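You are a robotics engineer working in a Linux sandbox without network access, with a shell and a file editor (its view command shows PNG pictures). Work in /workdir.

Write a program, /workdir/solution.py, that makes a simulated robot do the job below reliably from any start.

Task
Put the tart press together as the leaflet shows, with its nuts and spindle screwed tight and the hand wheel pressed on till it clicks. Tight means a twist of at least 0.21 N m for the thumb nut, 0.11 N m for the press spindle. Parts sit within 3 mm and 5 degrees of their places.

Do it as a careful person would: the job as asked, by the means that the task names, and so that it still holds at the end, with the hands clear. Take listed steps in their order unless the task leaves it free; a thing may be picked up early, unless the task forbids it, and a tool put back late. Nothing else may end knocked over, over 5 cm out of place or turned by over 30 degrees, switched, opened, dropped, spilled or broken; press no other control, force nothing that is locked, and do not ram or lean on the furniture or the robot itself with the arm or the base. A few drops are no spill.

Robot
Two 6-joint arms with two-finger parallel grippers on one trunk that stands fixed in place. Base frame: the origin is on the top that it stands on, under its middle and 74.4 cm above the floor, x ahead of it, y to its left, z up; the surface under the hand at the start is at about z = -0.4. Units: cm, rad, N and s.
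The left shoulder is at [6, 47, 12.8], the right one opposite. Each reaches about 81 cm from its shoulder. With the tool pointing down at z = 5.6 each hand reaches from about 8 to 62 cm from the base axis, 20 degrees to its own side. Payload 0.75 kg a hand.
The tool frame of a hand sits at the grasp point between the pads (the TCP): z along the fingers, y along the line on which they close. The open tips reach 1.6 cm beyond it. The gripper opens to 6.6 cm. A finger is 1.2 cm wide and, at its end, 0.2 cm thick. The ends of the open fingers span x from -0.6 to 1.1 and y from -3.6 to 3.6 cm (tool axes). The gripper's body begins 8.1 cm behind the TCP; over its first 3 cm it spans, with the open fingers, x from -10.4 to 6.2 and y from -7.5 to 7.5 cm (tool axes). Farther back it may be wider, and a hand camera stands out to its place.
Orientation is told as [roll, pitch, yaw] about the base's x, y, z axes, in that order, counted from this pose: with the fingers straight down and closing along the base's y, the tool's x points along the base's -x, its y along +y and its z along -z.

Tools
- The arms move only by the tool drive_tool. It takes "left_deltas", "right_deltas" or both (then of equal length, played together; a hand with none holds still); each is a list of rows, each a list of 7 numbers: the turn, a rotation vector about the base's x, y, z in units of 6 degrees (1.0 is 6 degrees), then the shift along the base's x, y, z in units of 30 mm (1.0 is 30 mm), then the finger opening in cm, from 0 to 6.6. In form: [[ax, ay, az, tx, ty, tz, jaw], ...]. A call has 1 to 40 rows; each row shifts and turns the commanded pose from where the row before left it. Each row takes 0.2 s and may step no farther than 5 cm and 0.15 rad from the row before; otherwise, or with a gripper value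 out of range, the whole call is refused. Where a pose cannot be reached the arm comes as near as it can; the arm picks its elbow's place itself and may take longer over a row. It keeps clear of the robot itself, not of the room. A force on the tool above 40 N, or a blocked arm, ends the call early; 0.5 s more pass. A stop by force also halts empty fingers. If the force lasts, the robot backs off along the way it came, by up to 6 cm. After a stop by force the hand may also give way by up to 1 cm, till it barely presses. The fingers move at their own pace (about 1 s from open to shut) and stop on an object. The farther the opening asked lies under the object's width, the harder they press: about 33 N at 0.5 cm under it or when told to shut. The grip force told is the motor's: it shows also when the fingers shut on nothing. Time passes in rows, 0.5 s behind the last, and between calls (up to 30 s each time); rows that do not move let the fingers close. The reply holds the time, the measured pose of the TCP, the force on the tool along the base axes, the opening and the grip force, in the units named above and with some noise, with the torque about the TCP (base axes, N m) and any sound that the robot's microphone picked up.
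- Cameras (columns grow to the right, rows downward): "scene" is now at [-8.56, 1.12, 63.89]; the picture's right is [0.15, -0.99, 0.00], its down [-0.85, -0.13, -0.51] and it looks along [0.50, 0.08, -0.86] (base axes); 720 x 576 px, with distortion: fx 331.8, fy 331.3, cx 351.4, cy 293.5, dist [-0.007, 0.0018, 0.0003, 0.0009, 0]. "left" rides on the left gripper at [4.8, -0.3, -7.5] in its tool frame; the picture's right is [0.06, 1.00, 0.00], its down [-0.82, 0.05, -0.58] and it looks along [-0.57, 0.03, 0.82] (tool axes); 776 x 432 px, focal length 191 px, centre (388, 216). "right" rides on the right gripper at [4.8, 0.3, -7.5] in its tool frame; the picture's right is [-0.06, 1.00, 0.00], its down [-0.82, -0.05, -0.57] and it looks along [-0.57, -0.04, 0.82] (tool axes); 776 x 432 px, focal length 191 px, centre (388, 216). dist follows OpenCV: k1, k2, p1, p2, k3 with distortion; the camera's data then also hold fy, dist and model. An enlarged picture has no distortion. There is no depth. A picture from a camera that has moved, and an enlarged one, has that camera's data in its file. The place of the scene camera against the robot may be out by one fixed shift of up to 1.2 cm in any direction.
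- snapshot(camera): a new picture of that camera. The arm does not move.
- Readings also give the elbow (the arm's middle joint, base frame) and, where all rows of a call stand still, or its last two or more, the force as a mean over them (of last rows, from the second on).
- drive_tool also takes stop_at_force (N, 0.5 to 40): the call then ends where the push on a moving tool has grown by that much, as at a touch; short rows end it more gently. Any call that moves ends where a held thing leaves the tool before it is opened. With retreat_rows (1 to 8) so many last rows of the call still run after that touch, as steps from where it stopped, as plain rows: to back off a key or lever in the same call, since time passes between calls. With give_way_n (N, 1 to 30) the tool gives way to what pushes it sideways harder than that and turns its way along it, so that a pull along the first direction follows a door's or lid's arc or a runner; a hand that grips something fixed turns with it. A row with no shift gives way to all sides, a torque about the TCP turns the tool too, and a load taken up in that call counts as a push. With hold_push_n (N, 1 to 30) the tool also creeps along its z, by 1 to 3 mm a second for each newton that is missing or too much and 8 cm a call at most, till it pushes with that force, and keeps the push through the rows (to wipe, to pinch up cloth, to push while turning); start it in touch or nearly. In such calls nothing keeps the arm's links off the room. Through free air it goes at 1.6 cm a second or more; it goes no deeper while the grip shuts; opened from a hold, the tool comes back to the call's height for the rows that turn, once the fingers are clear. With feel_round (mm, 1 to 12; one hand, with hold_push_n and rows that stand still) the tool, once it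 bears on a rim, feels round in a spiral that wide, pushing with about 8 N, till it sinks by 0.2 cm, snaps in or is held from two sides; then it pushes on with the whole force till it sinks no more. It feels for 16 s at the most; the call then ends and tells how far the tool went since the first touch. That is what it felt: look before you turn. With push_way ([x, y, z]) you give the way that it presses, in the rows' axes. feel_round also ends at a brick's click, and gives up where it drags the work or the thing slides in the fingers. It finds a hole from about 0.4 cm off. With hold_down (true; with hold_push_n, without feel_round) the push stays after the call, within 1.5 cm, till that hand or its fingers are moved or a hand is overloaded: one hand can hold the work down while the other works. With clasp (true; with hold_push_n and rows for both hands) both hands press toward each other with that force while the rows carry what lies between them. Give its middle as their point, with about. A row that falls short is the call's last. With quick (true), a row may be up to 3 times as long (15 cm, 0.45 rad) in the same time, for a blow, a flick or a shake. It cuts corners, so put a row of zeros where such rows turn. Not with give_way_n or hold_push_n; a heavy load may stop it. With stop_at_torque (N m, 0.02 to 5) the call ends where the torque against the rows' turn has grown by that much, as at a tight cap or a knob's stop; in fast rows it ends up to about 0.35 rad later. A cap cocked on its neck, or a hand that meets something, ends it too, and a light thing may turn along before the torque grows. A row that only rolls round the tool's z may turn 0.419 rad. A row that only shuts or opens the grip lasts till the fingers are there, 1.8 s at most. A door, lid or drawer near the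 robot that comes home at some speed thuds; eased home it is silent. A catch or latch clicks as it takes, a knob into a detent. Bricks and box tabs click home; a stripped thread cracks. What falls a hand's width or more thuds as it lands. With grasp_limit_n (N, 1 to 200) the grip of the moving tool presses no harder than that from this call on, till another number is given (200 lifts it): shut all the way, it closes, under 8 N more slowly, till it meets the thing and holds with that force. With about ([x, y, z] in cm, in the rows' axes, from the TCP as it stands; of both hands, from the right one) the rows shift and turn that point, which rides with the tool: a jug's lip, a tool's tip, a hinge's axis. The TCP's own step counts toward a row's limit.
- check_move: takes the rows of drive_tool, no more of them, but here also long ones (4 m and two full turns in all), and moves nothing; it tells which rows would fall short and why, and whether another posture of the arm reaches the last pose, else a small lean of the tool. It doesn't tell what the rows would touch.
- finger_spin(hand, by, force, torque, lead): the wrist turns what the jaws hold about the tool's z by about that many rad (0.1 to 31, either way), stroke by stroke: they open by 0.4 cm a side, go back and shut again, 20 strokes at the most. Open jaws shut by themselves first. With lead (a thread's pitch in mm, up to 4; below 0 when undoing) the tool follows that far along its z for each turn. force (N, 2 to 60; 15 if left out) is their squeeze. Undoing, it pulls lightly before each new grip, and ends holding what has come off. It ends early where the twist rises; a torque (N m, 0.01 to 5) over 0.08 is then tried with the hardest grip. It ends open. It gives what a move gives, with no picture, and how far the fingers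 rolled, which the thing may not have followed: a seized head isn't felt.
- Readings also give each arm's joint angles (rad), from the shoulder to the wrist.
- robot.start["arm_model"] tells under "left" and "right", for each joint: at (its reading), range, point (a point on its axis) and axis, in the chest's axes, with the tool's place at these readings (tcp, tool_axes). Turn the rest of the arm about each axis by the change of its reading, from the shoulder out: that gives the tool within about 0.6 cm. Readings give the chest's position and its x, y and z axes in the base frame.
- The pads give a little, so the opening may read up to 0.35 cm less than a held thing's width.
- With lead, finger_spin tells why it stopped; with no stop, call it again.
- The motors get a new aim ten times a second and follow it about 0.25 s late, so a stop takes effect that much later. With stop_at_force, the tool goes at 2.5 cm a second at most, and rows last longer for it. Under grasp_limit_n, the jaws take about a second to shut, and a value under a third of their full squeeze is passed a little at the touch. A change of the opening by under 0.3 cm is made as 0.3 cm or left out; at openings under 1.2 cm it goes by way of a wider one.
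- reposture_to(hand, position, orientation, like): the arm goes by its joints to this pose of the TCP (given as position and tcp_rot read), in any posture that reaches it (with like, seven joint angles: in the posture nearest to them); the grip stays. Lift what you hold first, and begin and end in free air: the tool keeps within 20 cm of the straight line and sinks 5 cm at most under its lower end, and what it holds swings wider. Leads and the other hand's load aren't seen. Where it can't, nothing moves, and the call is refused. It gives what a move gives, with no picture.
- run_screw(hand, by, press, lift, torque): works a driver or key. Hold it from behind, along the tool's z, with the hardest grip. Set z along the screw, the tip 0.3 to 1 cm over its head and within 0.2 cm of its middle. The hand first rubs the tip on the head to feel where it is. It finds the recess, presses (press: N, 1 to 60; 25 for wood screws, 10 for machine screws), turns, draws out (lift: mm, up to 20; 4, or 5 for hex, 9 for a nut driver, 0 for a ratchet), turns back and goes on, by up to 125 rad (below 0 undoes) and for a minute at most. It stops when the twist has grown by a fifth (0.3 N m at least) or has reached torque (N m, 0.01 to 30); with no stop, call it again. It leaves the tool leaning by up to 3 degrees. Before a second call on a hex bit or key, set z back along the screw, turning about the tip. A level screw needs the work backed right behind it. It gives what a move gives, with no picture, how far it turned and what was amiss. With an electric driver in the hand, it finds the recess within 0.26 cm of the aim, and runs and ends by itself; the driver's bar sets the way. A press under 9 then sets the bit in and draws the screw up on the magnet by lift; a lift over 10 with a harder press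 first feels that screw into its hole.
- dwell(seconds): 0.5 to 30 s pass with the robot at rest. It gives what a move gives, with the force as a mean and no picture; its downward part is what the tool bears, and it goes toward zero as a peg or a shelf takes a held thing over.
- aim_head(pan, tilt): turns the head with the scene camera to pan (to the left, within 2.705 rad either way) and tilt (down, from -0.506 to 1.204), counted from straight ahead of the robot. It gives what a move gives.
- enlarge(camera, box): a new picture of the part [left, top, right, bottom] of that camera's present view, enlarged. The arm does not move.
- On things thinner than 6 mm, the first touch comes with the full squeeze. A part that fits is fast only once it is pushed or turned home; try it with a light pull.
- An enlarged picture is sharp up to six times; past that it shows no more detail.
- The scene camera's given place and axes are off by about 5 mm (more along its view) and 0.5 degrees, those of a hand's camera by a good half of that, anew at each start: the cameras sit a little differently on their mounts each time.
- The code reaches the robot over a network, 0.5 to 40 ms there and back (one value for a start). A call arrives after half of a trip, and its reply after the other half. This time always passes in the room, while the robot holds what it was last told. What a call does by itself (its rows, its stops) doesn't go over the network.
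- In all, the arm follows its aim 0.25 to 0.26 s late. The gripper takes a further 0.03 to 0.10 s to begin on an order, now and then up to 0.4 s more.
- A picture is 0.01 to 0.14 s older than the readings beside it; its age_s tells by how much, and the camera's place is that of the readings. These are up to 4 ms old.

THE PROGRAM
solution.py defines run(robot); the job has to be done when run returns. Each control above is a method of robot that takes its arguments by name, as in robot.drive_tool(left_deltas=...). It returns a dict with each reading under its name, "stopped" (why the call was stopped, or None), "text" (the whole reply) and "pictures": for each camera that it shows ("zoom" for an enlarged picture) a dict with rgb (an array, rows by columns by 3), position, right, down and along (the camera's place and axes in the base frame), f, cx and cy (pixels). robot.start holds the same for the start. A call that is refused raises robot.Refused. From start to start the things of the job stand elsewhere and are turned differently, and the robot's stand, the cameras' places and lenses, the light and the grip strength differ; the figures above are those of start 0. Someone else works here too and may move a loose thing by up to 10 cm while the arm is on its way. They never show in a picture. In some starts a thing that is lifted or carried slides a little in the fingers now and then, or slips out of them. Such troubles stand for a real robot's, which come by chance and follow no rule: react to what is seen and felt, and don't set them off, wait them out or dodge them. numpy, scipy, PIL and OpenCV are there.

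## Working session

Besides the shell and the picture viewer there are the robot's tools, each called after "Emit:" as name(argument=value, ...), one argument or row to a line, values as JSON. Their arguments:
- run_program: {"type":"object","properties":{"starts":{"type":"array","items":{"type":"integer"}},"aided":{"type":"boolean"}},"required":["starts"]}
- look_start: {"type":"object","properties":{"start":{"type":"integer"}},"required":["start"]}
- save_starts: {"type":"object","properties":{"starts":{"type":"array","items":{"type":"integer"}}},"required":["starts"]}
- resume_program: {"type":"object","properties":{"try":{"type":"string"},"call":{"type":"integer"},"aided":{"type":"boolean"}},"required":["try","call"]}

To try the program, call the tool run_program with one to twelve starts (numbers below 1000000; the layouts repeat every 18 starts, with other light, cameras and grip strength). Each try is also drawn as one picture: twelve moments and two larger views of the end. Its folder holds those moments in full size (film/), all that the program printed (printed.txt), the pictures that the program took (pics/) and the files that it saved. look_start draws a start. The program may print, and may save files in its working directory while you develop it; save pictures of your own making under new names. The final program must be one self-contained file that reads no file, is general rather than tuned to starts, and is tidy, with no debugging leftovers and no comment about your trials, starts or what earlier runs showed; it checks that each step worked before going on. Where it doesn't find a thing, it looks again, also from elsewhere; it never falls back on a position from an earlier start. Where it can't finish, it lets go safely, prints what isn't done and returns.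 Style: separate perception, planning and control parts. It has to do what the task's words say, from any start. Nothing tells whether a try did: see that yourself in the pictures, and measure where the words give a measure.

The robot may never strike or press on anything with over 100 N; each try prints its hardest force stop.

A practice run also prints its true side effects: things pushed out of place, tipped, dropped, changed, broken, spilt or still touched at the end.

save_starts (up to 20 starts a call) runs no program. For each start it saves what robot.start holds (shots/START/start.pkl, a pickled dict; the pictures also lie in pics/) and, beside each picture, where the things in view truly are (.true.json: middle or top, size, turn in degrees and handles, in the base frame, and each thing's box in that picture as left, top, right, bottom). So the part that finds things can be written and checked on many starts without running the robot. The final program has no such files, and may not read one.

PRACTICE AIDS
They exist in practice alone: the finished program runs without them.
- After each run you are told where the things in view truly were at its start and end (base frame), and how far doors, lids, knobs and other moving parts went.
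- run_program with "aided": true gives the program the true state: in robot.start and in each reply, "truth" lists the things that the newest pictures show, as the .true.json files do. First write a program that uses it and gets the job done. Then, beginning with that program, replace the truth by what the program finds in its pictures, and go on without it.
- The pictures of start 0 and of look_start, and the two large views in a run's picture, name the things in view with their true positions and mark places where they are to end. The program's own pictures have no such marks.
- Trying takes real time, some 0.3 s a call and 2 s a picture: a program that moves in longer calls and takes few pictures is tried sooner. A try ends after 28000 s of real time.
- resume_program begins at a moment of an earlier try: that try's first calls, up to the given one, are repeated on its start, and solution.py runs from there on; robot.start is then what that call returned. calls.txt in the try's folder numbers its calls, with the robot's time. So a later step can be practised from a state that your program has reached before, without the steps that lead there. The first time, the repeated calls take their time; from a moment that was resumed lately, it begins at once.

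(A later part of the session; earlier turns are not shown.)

```bash
cat /tmp/bash_jobs.1000/92583929ff0b/rc; tail -50 /tmp/bash_jobs.1000/92583929ff0b/stdout; tail -50 /tmp/a.txt; ps aux | grep python | head
```

```text
agent     3005  0.0  0.0   4320  2636 ?        S    01:55   0:00 grep pythoncat: /tmp/bash_jobs.1000/92583929ff0b/rc: No such file or directory
```

```bash
cd /workdir; wc src/*; cat mk.sh; cat src/a_head.py src/b_shapes.py src/c_parts.py
```

```text
  114   324  2744 src/a_head.py
  221  1474 11467 src/b_shapes.py
  107   875  6667 src/c_parts.py
   78   412  3612 src/d_arm.py
  144   968  8091 src/e_picture.py
  270  1485 13964 src/f_world.py
  239  1595 14159 src/g_detect.py
  252  1581 13891 src/h_plan.py
  114   633  5911 src/i_control.py
  265  1353 13273 src/j_task.py
 1804 10700 93779 total
#!/bin/bash
# mk.sh [state.pkl [experiment.py]] : development build ; mk.sh final : clean build
cd /workdir; cat src/*.py > solution.py
[ "$1" = final ] && exit 0
[ -n "$1" ] && echo "RESUME='/workdir/$1'" >> solution.py || echo "RESUME=None" >> solution.py
cat dev/debug.py $2 >> solution.py; python -c "import ast;ast.parse(open('/workdir/solution.py').read())"
"""Puts the tart press together as its leaflet shows.

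Lengths are in cm, angles in rad.  A pose is a 4 x 4 matrix.
"""
import collections
import contextlib
import functools
import itertools

import cv2
import numpy as np
from scipy.spatial import cKDTree
from scipy.spatial.transform import Rotation

cv2.setNumThreads(1)

HANDS = ("left", "right")
UP = np.array([0.0, 0.0, 1.0])
FINGERS_DOWN = np.diag([-1.0, 1.0, -1.0])


class Setback(Exception):
    """A step has not worked."""


# ======================================================================
# Geometry
# ======================================================================

def unit(v):
    return v / np.maximum(np.linalg.norm(v, axis=-1, keepdims=True), 1e-12)


def rotation(vector):
    return cv2.Rodrigues(np.array(vector, float))[0]


def rotation_vector(matrix):
    return Rotation.from_matrix(matrix).as_rotvec()


def turn_between(a, b):
    """The shortest rotation that takes direction a to direction b."""
    axis = np.cross(a, b)
    return rotation(unit(axis) * np.arctan2(np.linalg.norm(axis), np.dot(a, b)))


def angle_between(a, b):
    return float(np.arctan2(np.linalg.norm(np.cross(a, b)), np.dot(a, b)))


def wrapped(angle, period=2 * np.pi):
    return (angle + period / 2) % period - period / 2


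def pose(position=(0, 0, 0), axes=None):
    result = np.eye(4)
    result[:3, 3] = position
    if axes is not None:
        result[:3, :3] = axes
    return result


def upright(position, yaw=0.0):
    return pose(position, rotation(UP * yaw))


def yaw_of(frame):
    return float(np.arctan2(frame[1, 0], frame[0, 0]))


def inverse(frame):
    return pose(-frame[:3, :3].T @ frame[:3, 3], frame[:3, :3].T)


def carried(frame, points):
    return np.asarray(points, float) @ frame[:3, :3].T + frame[:3, 3]


def shifted(frame, shift):
    return pose(frame[:3, 3] + shift, frame[:3, :3])


def raised(frame, height):
    return shifted(frame, UP * height)


def nudged(frame, twist):
    """The frame, shifted by twist[:3] and turned by twist[3:] in its own axes."""
    return frame @ pose(twist[:3], rotation(twist[3:]))


def twist_between(a, b):
    """The twist that nudges frame a into frame b."""
    step = inverse(a) @ b
    return np.r_[step[:3, 3], rotation_vector(step[:3, :3])]


def adjoint(frame):
    """Takes a twist from the frame's axes to those of its parent."""
    result = np.zeros((6, 6))
    result[:3, :3] = result[3:, 3:] = frame[:3, :3]
    result[:3, 3:] = np.cross(frame[:3, 3], frame[:3, :3].T).T
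    return result


def turned_about(frame, point, turn):
    return pose(point + turn @ (frame[:3, 3] - point), turn @ frame[:3, :3])


def flat_distance(a, b):
    return float(np.hypot(a[0] - b[0], a[1] - b[1]))


class Lathe:
    """A solid of revolution about the upright line through (x, 0).

    The profile lists (radius, height) with the material on its left.  An edge
    is a row of eleven numbers: place, direction, outward direction, weight, and
    roughness, which is how far flutes, coils or threads stray from the profile.
    """

    def __init__(self, profile, x=0.0, rough=0.0, creases=True):
        self.profile = np.array(profile, float)
        self.origin = np.array([x, 0.0, 0.0])
        self.rough = rough
        self.creases = creases
        along = unit(np.diff(self.profile, axis=0))
        self.normals = np.stack([along[:, 1], -along[:, 0]], 1)

    def edges(self, eye, spacing):
        eye = eye - self.origin
        rows = np.concatenate(list(self._rings(eye, spacing)) + list(self._flanks(eye, spacing)))
        rows[:, :3] += self.origin
        return rows

    def _rings(self, eye, spacing):
        last = len(self.normals) - 1
        for i, (radius, height) in enumerate(self.profile):
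            if radius < 0.05:
                continue
            count = int(np.clip(2 * np.pi * round(radius, 1) / spacing, 12, 120))
            angle = (np.arange(count) + 0.5 * i) * 2 * np.pi / count
            out = np.stack([np.cos(angle), np.sin(angle), 0 * angle], 1)
            points = out * radius + UP * height
            faces = [out * n[0] + UP * n[1] for n in self.normals[[max(i - 1, 0), min(i, last)]]]
            tangents = np.stack([-out[:, 1], out[:, 0], out[:, 2]], 1)
            yield edge_rows(points, tangents, faces, eye, self.rough, self.creases)

    def _flanks(self, eye, spacing):
        reach, bearing = max(np.hypot(eye[0], eye[1]), 1e-6), np.arctan2(eye[1], eye[0])
        for a, b, normal in zip(self.profile, self.profile[1:], self.normals):
            length = round(float(np.hypot(*(b - a))), 1)
            if normal[0] < 0.3 or length < 0.3:
                continue
            cosine = (a[0] - (eye[2] - a[1]) * normal[1] / normal[0]) / reach
            if abs(cosine) >= 1:
                continue
            count = max(2, int(length / spacing))
            section = a + (b - a) * ((np.arange(count) + 0.5) / count)[:, None]
            for side in (-1, 1):
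                angle = bearing + side * np.arccos(cosine)
                plane = np.array([[np.cos(angle), np.sin(angle), 0], UP])
                rest = np.r_[unit(b - a) @ plane, normal @ plane, 1.0, self.rough]
                yield np.hstack([section @ plane, np.tile(rest, (count, 1))])

    def hides(self, points, eye):
        start = (points - self.origin)[:, None]
        ray = (eye - points)[:, None]
        a, b = self.profile[:-1], self.profile[1:]
        level = np.abs(b[:, 1] - a[:, 1]) < 1e-6
        with np.errstate(all="ignore"):
            t = (a[level, 1] - start[..., 2]) / ray[..., 2]
            radius = np.hypot(start[..., 0] + t * ray[..., 0], start[..., 1] + t * ray[..., 1])
            hit = ((t > 0) & (t < 1) & ((radius - a[level, 0]) * (radius - b[level, 0]) < 0)).any(1)
            a, b = a[~level], b[~level]
            slope = (b[:, 0] - a[:, 0]) / (b[:, 1] - a[:, 1])
            radius, growth = a[:, 0] + slope * (start[..., 2] - a[:, 1]), slope * ray[..., 2]
            square = ray[..., 0] ** 2 + ray[..., 1] ** 2 - growth ** 2
            linear = start[..., 0] * ray[..., 0] + start[..., 1] * ray[..., 1] - radius * growth
            root = np.sqrt(linear ** 2 - square * (start[..., 0] ** 2 + start[..., 1] ** 2 - radius ** 2))
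            for t in ((-linear - root) / square, (-linear + root) / square):
                height = start[..., 2] + t * ray[..., 2]
                hit |= ((t > 0) & (t < 1) & ((height - a[:, 1]) * (height - b[:, 1]) < 0)).any(1)
        return hit

    def skin(self, spacing):
        """Points all over the surface."""
        rings = []
        for a, b in zip(self.profile, self.profile[1:]):
            for radius, height in np.linspace(a, b, 2 + int(np.hypot(*(b - a)) / spacing)):
                angle = np.linspace(0, 2 * np.pi, 6 + int(2 * np.pi * radius / spacing), endpoint=False)
                rings.append(np.stack([radius * np.cos(angle), radius * np.sin(angle), height + 0 * angle], 1))
        return np.concatenate(rings) + self.origin


class Slab:
    """A flat bar along x with rounded corners, bevelled edges and holes (x, radius)."""

    def __init__(self, length, width, height, corner, bevel, holes=()):
        self.half = np.array([length / 2, width / 2])
        self.height, self.corner, self.bevel, self.holes = height, corner, bevel, holes

    def _outline(self, spacing):
        points, normals = [], []
        inner = self.half - self.corner
        centres = inner * np.array([[1, 1], [-1, 1], [-1, -1], [1, -1]])
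        for i, centre in enumerate(centres):
            count = max(1, int(round(self.corner, 1) * np.pi / 2 / spacing))
            angle = (i + (np.arange(count) + 0.5) / count) * np.pi / 2
            normals.append(np.stack([np.cos(angle), np.sin(angle)], 1))
            points.append(centre + self.corner * normals[-1])
            count = max(2, int(2 * round(self.half[i % 2], 0) / spacing))
            share = ((np.arange(count) + 0.5) / count)[:, None]
            normals.append(np.tile([np.cos((i + 1) * np.pi / 2), np.sin((i + 1) * np.pi / 2)], (count, 1)))
            points.append(centre + share * (centres[(i + 1) % 4] - centre) + self.corner * normals[-1])
        return [np.pad(np.concatenate(rows), ((0, 0), (0, 1))) for rows in (points, normals)]

    def edges(self, eye, spacing):
        points, out = self._outline(spacing)
        tangents = np.stack([-out[:, 1], out[:, 0], out[:, 2]], 1)
        faces = [0 * out - UP, unit(out - UP), out, unit(out + UP), 0 * out + UP]
        levels = ((self.bevel, 0), (0, self.bevel), (0, self.height - self.bevel), (self.bevel, self.height))
        return np.concatenate([edge_rows(points - inset * out + UP * height, tangents, faces[i:i + 2], eye)
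                               for i, (inset, height) in enumerate(levels)])

    def _covers(self, places):
        beyond = np.maximum(np.abs(places[..., :2]) - (self.half - self.corner), 0)
        inside = np.hypot(beyond[..., 0], beyond[..., 1]) < self.corner - self.bevel
        for x, radius in self.holes:
            inside &= np.hypot(places[..., 0] - x, places[..., 1]) > radius
        return inside

    def hides(self, points, eye):
        ray = eye - points
        with np.errstate(all="ignore"):
            low, high = (np.r_[-self.half, 0] - points) / ray, (np.r_[self.half, self.height] - points) / ray
        enter = np.maximum(np.minimum(low, high).max(1), 0)
        leave = np.minimum(np.maximum(low, high).min(1), 1)
        hit = enter < leave
        t = enter[hit, None] + (leave - enter)[hit, None] * np.linspace(0.01, 0.99, 5)
        hit[hit] = self._covers(points[hit, None] + t[..., None] * ray[hit, None]).any(1)
        return hit

    def skin(self, spacing):
        xs, ys = (np.linspace(-half, half, 2 + int(2 * half / spacing)) for half in self.half)
        top = np.array([(x, y, self.height) for x in xs for y in ys])
        outline = self._outline(spacing)[0]
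        return np.concatenate([top[self._covers(top)], outline, outline + UP * self.height])


class Board:
    """A thin board that rises from the y axis and leans toward +x, with lines printed across it and up it."""

    def __init__(self, width, length, lean, rows=(), columns=()):
        self.frame, self.width, self.length = pose(axes=rotation((0, lean, 0))), width, length
        self.lines = [line for ys, zs in (((-width / 2, width / 2), (0, length)), (columns, rows))
                      for line in [((0, ys[0], z), (0, ys[-1], z)) for z in zs]
                      + [((0, y, zs[0]), (0, y, zs[-1])) for y in ys]]

    def edges(self, eye, spacing):
        return np.array([np.r_[point, unit(b - a), unit(eye - point), 1, 0.08]
                         for a, b in carried(self.frame, self.lines)
                         for point in np.linspace(a, b, int(np.linalg.norm(b - a) / max(spacing, 1.5)))])

    def hides(self, points, eye):
        points, eye = carried(inverse(self.frame), points), carried(inverse(self.frame), eye)
        crossing = points + (eye - points) * points[:, :1] / (points[:, :1] - eye[0] + 1e-9)
        return ((points[:, 0] * eye[0] < 0) & (np.abs(crossing[:, 1]) < self.width / 2)
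                & (crossing[:, 2] > 0) & (crossing[:, 2] < self.length))

    def skin(self, spacing):
        return carried(self.frame, list(itertools.product(
            [0], np.linspace(-self.width / 2, self.width / 2, int(self.width / spacing)),
            np.linspace(0, self.length, int(self.length / spacing)))))


CREASE_WEIGHT = 0.3


def edge_rows(points, tangents, faces, eye, rough=0.0, creases=True):
    """Rows for an edge between two faces.  Outlines weigh more than creases."""
    shown = sum(((eye - points) * face).sum(1) > 0 for face in faces)
    weights = np.array([0.0, 1.0, CREASE_WEIGHT * creases])[shown]
    return np.column_stack([points, tangents, unit(faces[0] + faces[1]), weights, rough + 0 * weights])[weights > 0]


class Shape:
    """A rigid thing made of lathes and slabs, standing on z = 0."""

    def __init__(self, *solids):
        self.solids = solids
        skin = np.concatenate([solid.skin(0.7) for solid in solids])
        self.skin = skin[np.unique(np.round(skin / 0.35), axis=0, return_index=True)[1]]
        self.height = float(skin[:, 2].max())
        self.radius = float(np.hypot(skin[:, 0], skin[:, 1]).max())
        self.middle = UP * self.height / 2
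        self.bound = float(np.linalg.norm(skin - self.middle, axis=1).max())
        self.round = all(isinstance(solid, Lathe) for solid in solids)

    def rests(self):
        """The poses in which it can lie on a table with its middle over the origin; the first is upright."""
        hull = cv2.approxPolyDP(cv2.convexHull(self.skin[:, 1:].astype(np.float32)), 0.06, True)[:, 0]
        balance, rests = self.skin[:, 1:].mean(0), [np.eye(4)]
        for a, b in zip(hull, np.roll(hull, -1, 0)):
            along = unit(b - a)
            roll = np.arctan2(along[1], along[0])
            if (roll > 0.3 or roll < -3.1) and (b - a) @ along > 0.7 and min((balance - a) @ along, (b - balance) @ along) > -0.4:
                turn = rotation((-roll, 0, 0))
                rests.append(pose((0, -turn[1] @ self.middle, -(self.skin @ turn[2]).min()), turn))
        return sorted(rests, key=lambda rest: -rest[2, 2])

    def edges(self, eye, spacing):
        return np.concatenate([solid.edges(eye, spacing) for solid in self.solids])

    def hides(self, points, eye):
        ray = eye - points
        t = np.clip(((self.middle - points) * ray).sum(1) / (ray * ray).sum(1), 0, 1)
        near = np.flatnonzero(np.linalg.norm(points + t[:, None] * ray - self.middle, axis=1) < self.bound)
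        hidden = np.zeros(len(points), bool)
        for solid in self.solids:
            if len(near):
                hit = solid.hides(points[near], eye)
                hidden[near[hit]] = True
                near = near[~hit]
        return hidden


def bore(x, radius, low, high, chamfer):
    """The wall of a hole with chamfered mouths."""
    return Lathe([(radius + chamfer, high), (radius, high - chamfer), (radius, low + chamfer),
                  (radius + chamfer, low)], x)


# ======================================================================
# The kit
# ======================================================================

PILLARS, SEATS = (-9.7, 9.7), (-3.7, 3.7)
SHOULDER_TOP, STUD_TOP = 14.05, 16.7


def drilled(length, width, height, holes, chamfer=0.08):
    slab = Slab(length, width, height, 0.64, 0.02, [(x, radius + chamfer + 0.02) for x, radius in holes])
    return [slab] + [bore(x, radius, 0, height, chamfer) for x, radius in holes]


SHAPES = {
    "base": Shape(
        Slab(25, 11, 2.12, 0.3, 0.14, [(x, 1.05) for x in SEATS]),
        *[Lathe([(2.76, 2.12), (2.76, 2.8), (1.09, 2.8), (1.0, 2.7), (1.0, 1.85), (0, 1.85)], x) for x in SEATS],
        *[Lathe([(0.8, 2.12), (0.8, SHOULDER_TOP - 0.1), (0.7, SHOULDER_TOP), (0, SHOULDER_TOP)], x) for x in PILLARS],
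        *[Lathe([(0.39, SHOULDER_TOP), (0.39, STUD_TOP - 0.1), (0.29, STUD_TOP), (0, STUD_TOP)], x, 0.015)
          for x in PILLARS]),
    "peg": Shape(Lathe([(0, 0), (0.8, 0), (0.94, 0.14), (0.94, 1.61), (0.8, 1.75), (0, 1.75)])),
    "die": Shape(Lathe([(1.0, 0), (2.72, 0), (2.8, 0.08), (2.8, 2.57), (2.76, 2.61), (2.44, 2.61), (1.7, 1.22),
                        (1.14, 1.22), (1.0, 1.08), (1.0, 0)])),
    "tin": Shape(Lathe([(0, 0), (1.6, 0), (2.66, 2.07), (1.55, 0.08), (0, 0.08)], rough=0.06)),
    "spring": Shape(Lathe([(0.95, 0), (1.25, 0), (1.4, 0.15), (1.4, 6.75), (1.25, 6.9), (1.1, 6.9), (0.95, 6.75),
                           (0.95, 0)], rough=0.05, creases=False)),
    "plate": Shape(*drilled(23.22, 5.62, 1.2, [(x, 1.22) for x in PILLARS] + [(x, 2.22) for x in SEATS])),
    "bush": Shape(Lathe([(0.85, 0), (0.95, 0), (1.04, 0.1), (1.04, 1.2), (1.45, 1.2), (1.45, 2.2), (0.95, 2.2),
                         (0.85, 2.1), (0.85, 0)])),
    "punch": Shape(Lathe([(0, 0), (1.39, 0), (2.15, 1.7), (2.15, 3.52), (2.6, 3.52), (2.6, 4.52), (0.6, 4.52),
                          (0.6, 5.4), (0.5, 5.5), (0, 5.5)])),
    "bar": Shape(*drilled(11.01, 2.81, 1.2, [(x, 0.67) for x in SEATS])),
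    "bridge": Shape(*drilled(23.21, 3.61, 1.6, [(x, 0.45) for x in PILLARS]),
                    Lathe([(1.5, 1.6), (1.5, 2.34), (1.44, 2.4), (0.74, 2.4), (0.64, 2.3), (0.64, 1.6)])),
    "nut": Shape(Lathe([(0, 0), (0.9, 0), (0.9, 0.35), (1.46, 0.35), (1.46, 1.57), (0, 1.57)], rough=0.05),
                 Lathe([(0.46, 1.58), (0.38, 1.575)])),
    "spindle": Shape(Lathe([(0, 0), (0.46, 0), (0.56, 0.1), (0.56, 4.4)], rough=0.04),
                     Lathe([(0, 4.4), (1.39, 4.4), (1.39, 5.8), (0, 5.8)], rough=0.02),
                     Lathe([(0.5, 5.8), (0.5, 6.9), (0.4, 7.0), (0, 7.0)])),
    "wheel": Shape(Lathe([(0, 0), (1.37, 0), (1.37, 1.5)]),
                   Lathe([(0, 1.5), (2.76, 1.5), (2.76, 2.4), (2.46, 2.7), (1.95, 2.7), (1.75, 2.33), (0, 2.33)],
                         rough=0.05)),
    "block": Shape(*drilled(6.02, 6.02, 2.9, [(0, 0.7)])),
    "leaflet": Shape(Board(41.75, 30.2, np.pi / 6, np.linspace(0.92, 27.3, 4), np.linspace(-20.18, 20.18, 6)),
                     Board(41.75, 18, np.pi / 2)),
}

COUNTS = {"leaflet": 1, "base": 1, "peg": 2, "die": 2, "tin": 2, "spring": 2, "plate": 1, "bush": 2, "punch": 2,
          "bar": 1, "bridge": 1, "nut": 2, "spindle": 1, "wheel": 1, "block": 1}
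COLOURS = {"leaflet": "printed", "base": "green", "peg": "blue", "die": "yellow", "tin": "metal", "spring": "yellow",
           "plate": "pale", "bush": "dark", "punch": "pale", "bar": "blue", "bridge": "green", "nut": "dark",
           "spindle": "metal", "wheel": "red", "block": "brown"}

# Where a part is gripped: its width there, the height of that place, how far the fingertips go past it, the squeeze.
Grip = collections.namedtuple("Grip", "width height depth force")
GRIPS = {"peg": Grip(1.88, 1.25, 0.45, 20), "die": Grip(5.6, 1.6, 0.8, 25), "tin": Grip(5.32, 2.0, 0.75, 6),
         "spring": Grip(2.8, 6.2, 0.7, 15), "plate": Grip(5.62, 0.7, 0.5, 200), "bush": Grip(2.9, 1.75, 0.45, 20),
         "punch": Grip(5.2, 4.05, 0.5, 25), "bar": Grip(2.81, 0.7, 0.5, 25), "bridge": Grip(3.61, 0.85, 0.6, 200),
         "nut": Grip(2.92, 1.0, 0.6, 20), "spindle": Grip(2.78, 5.1, 0.7, 200), "wheel": Grip(5.52, 2.0, 0.7, 25),
         "base": Grip(5.52, 2.55, 0.3, 200)}
SCREWED = ("nut", "spindle")


# ======================================================================
# The robot's build
# ======================================================================

# Sections of a finger in tool axes: z, least and most x, and its inner and outer y beyond half the opening.
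FINGER_SECTIONS = np.array([(1.62, -0.23, 0.8, 0.0, 0.2), (-3.4, -2.0, 1.9, 0.4, 2.4),
                            (-4.6, -2.6, 2.6, 0.4, 2.7), (-7.3, -2.7, 2.5, 0.4, 2.95)])
# A finger's outline as the hand's camera sees it, and the stretches of it that serve as landmarks.
FINGER_OUTLINE = np.array([(1.91, 2.6, -4.0), (0.762, 0.169, 1.684), (0.8, -0.019, 1.603),
                           (-0.226, -0.008, 1.638), (-2.216, 0.544, -4.0)])
FINGER_STRETCHES = ((0, 0.45, 0.97, 18), (2, 0.15, 0.85, 7), (3, 0.03, 0.6, 18))
# Boxes of the gripper's body in tool axes: rail, back plate, camera, camera housing and its bracket, motors.
BODY_BOXES = (((-2.0, -7.6, -10), (2.3, 7.6, -7.2)), ((-3.3, -5.0, -10), (2.9, 5.0, -9.3)),
              ((2.3, -1.4, -9.2), (6.3, 1.4, -6.9)), ((-11.4, -2.2, -13.7), (-6.5, 2.2, -9.3)),
              ((-6.5, -2.0, -13.5), (-4.0, 2.0, -11.0)), ((-4.1, -2.2, -17), (3.0, 2.2, -9.3)))
# Boxes of the trunk and of the mast that leans back from it to the head.
TRUNK_BOXES = ([((-4.6, -4.6, 0), (4.6, 4.6, 4)), ((-3.2, -3.2, 4), (3.2, 3.2, 13))]
               + [((-0.5 - 0.29 * z, -2, z), (5.2 - 0.29 * z, 2, z + 6)) for z in range(13, 55, 6)])


def box_corners(low, high):
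    return np.array(list(itertools.product(*zip(low, high))), float)


def beam_corners(a, b, half):
    length = np.linalg.norm(b - a)
    return carried(pose(a, turn_between(UP, unit(b - a))), box_corners((-half,) * 3, (half, half, length + half)))


def finger_pieces(opening):
    """The corners of the convex pieces of both fingers."""
    return [np.array([(x, side * (opening / 2 + y), s[0]) for s in pair for x in s[1:3] for y in s[3:]])
            for side in (-1, 1) for pair in zip(FINGER_SECTIONS, FINGER_SECTIONS[1:])]


def finger_edges(opening):
    rows = []
    for i, first, last, count in FINGER_STRETCHES:
        a, b = FINGER_OUTLINE[i:i + 2] + (0, opening / 2, 0)
        for share, mirror in itertools.product(np.linspace(first, last, count), ((1, 1, 1), (1, -1, 1))):
            rows.append(np.r_[(a + share * (b - a)) * mirror, unit(b - a) * mirror, 0, 0, 0, 1, 0])
    return np.array(rows)
```

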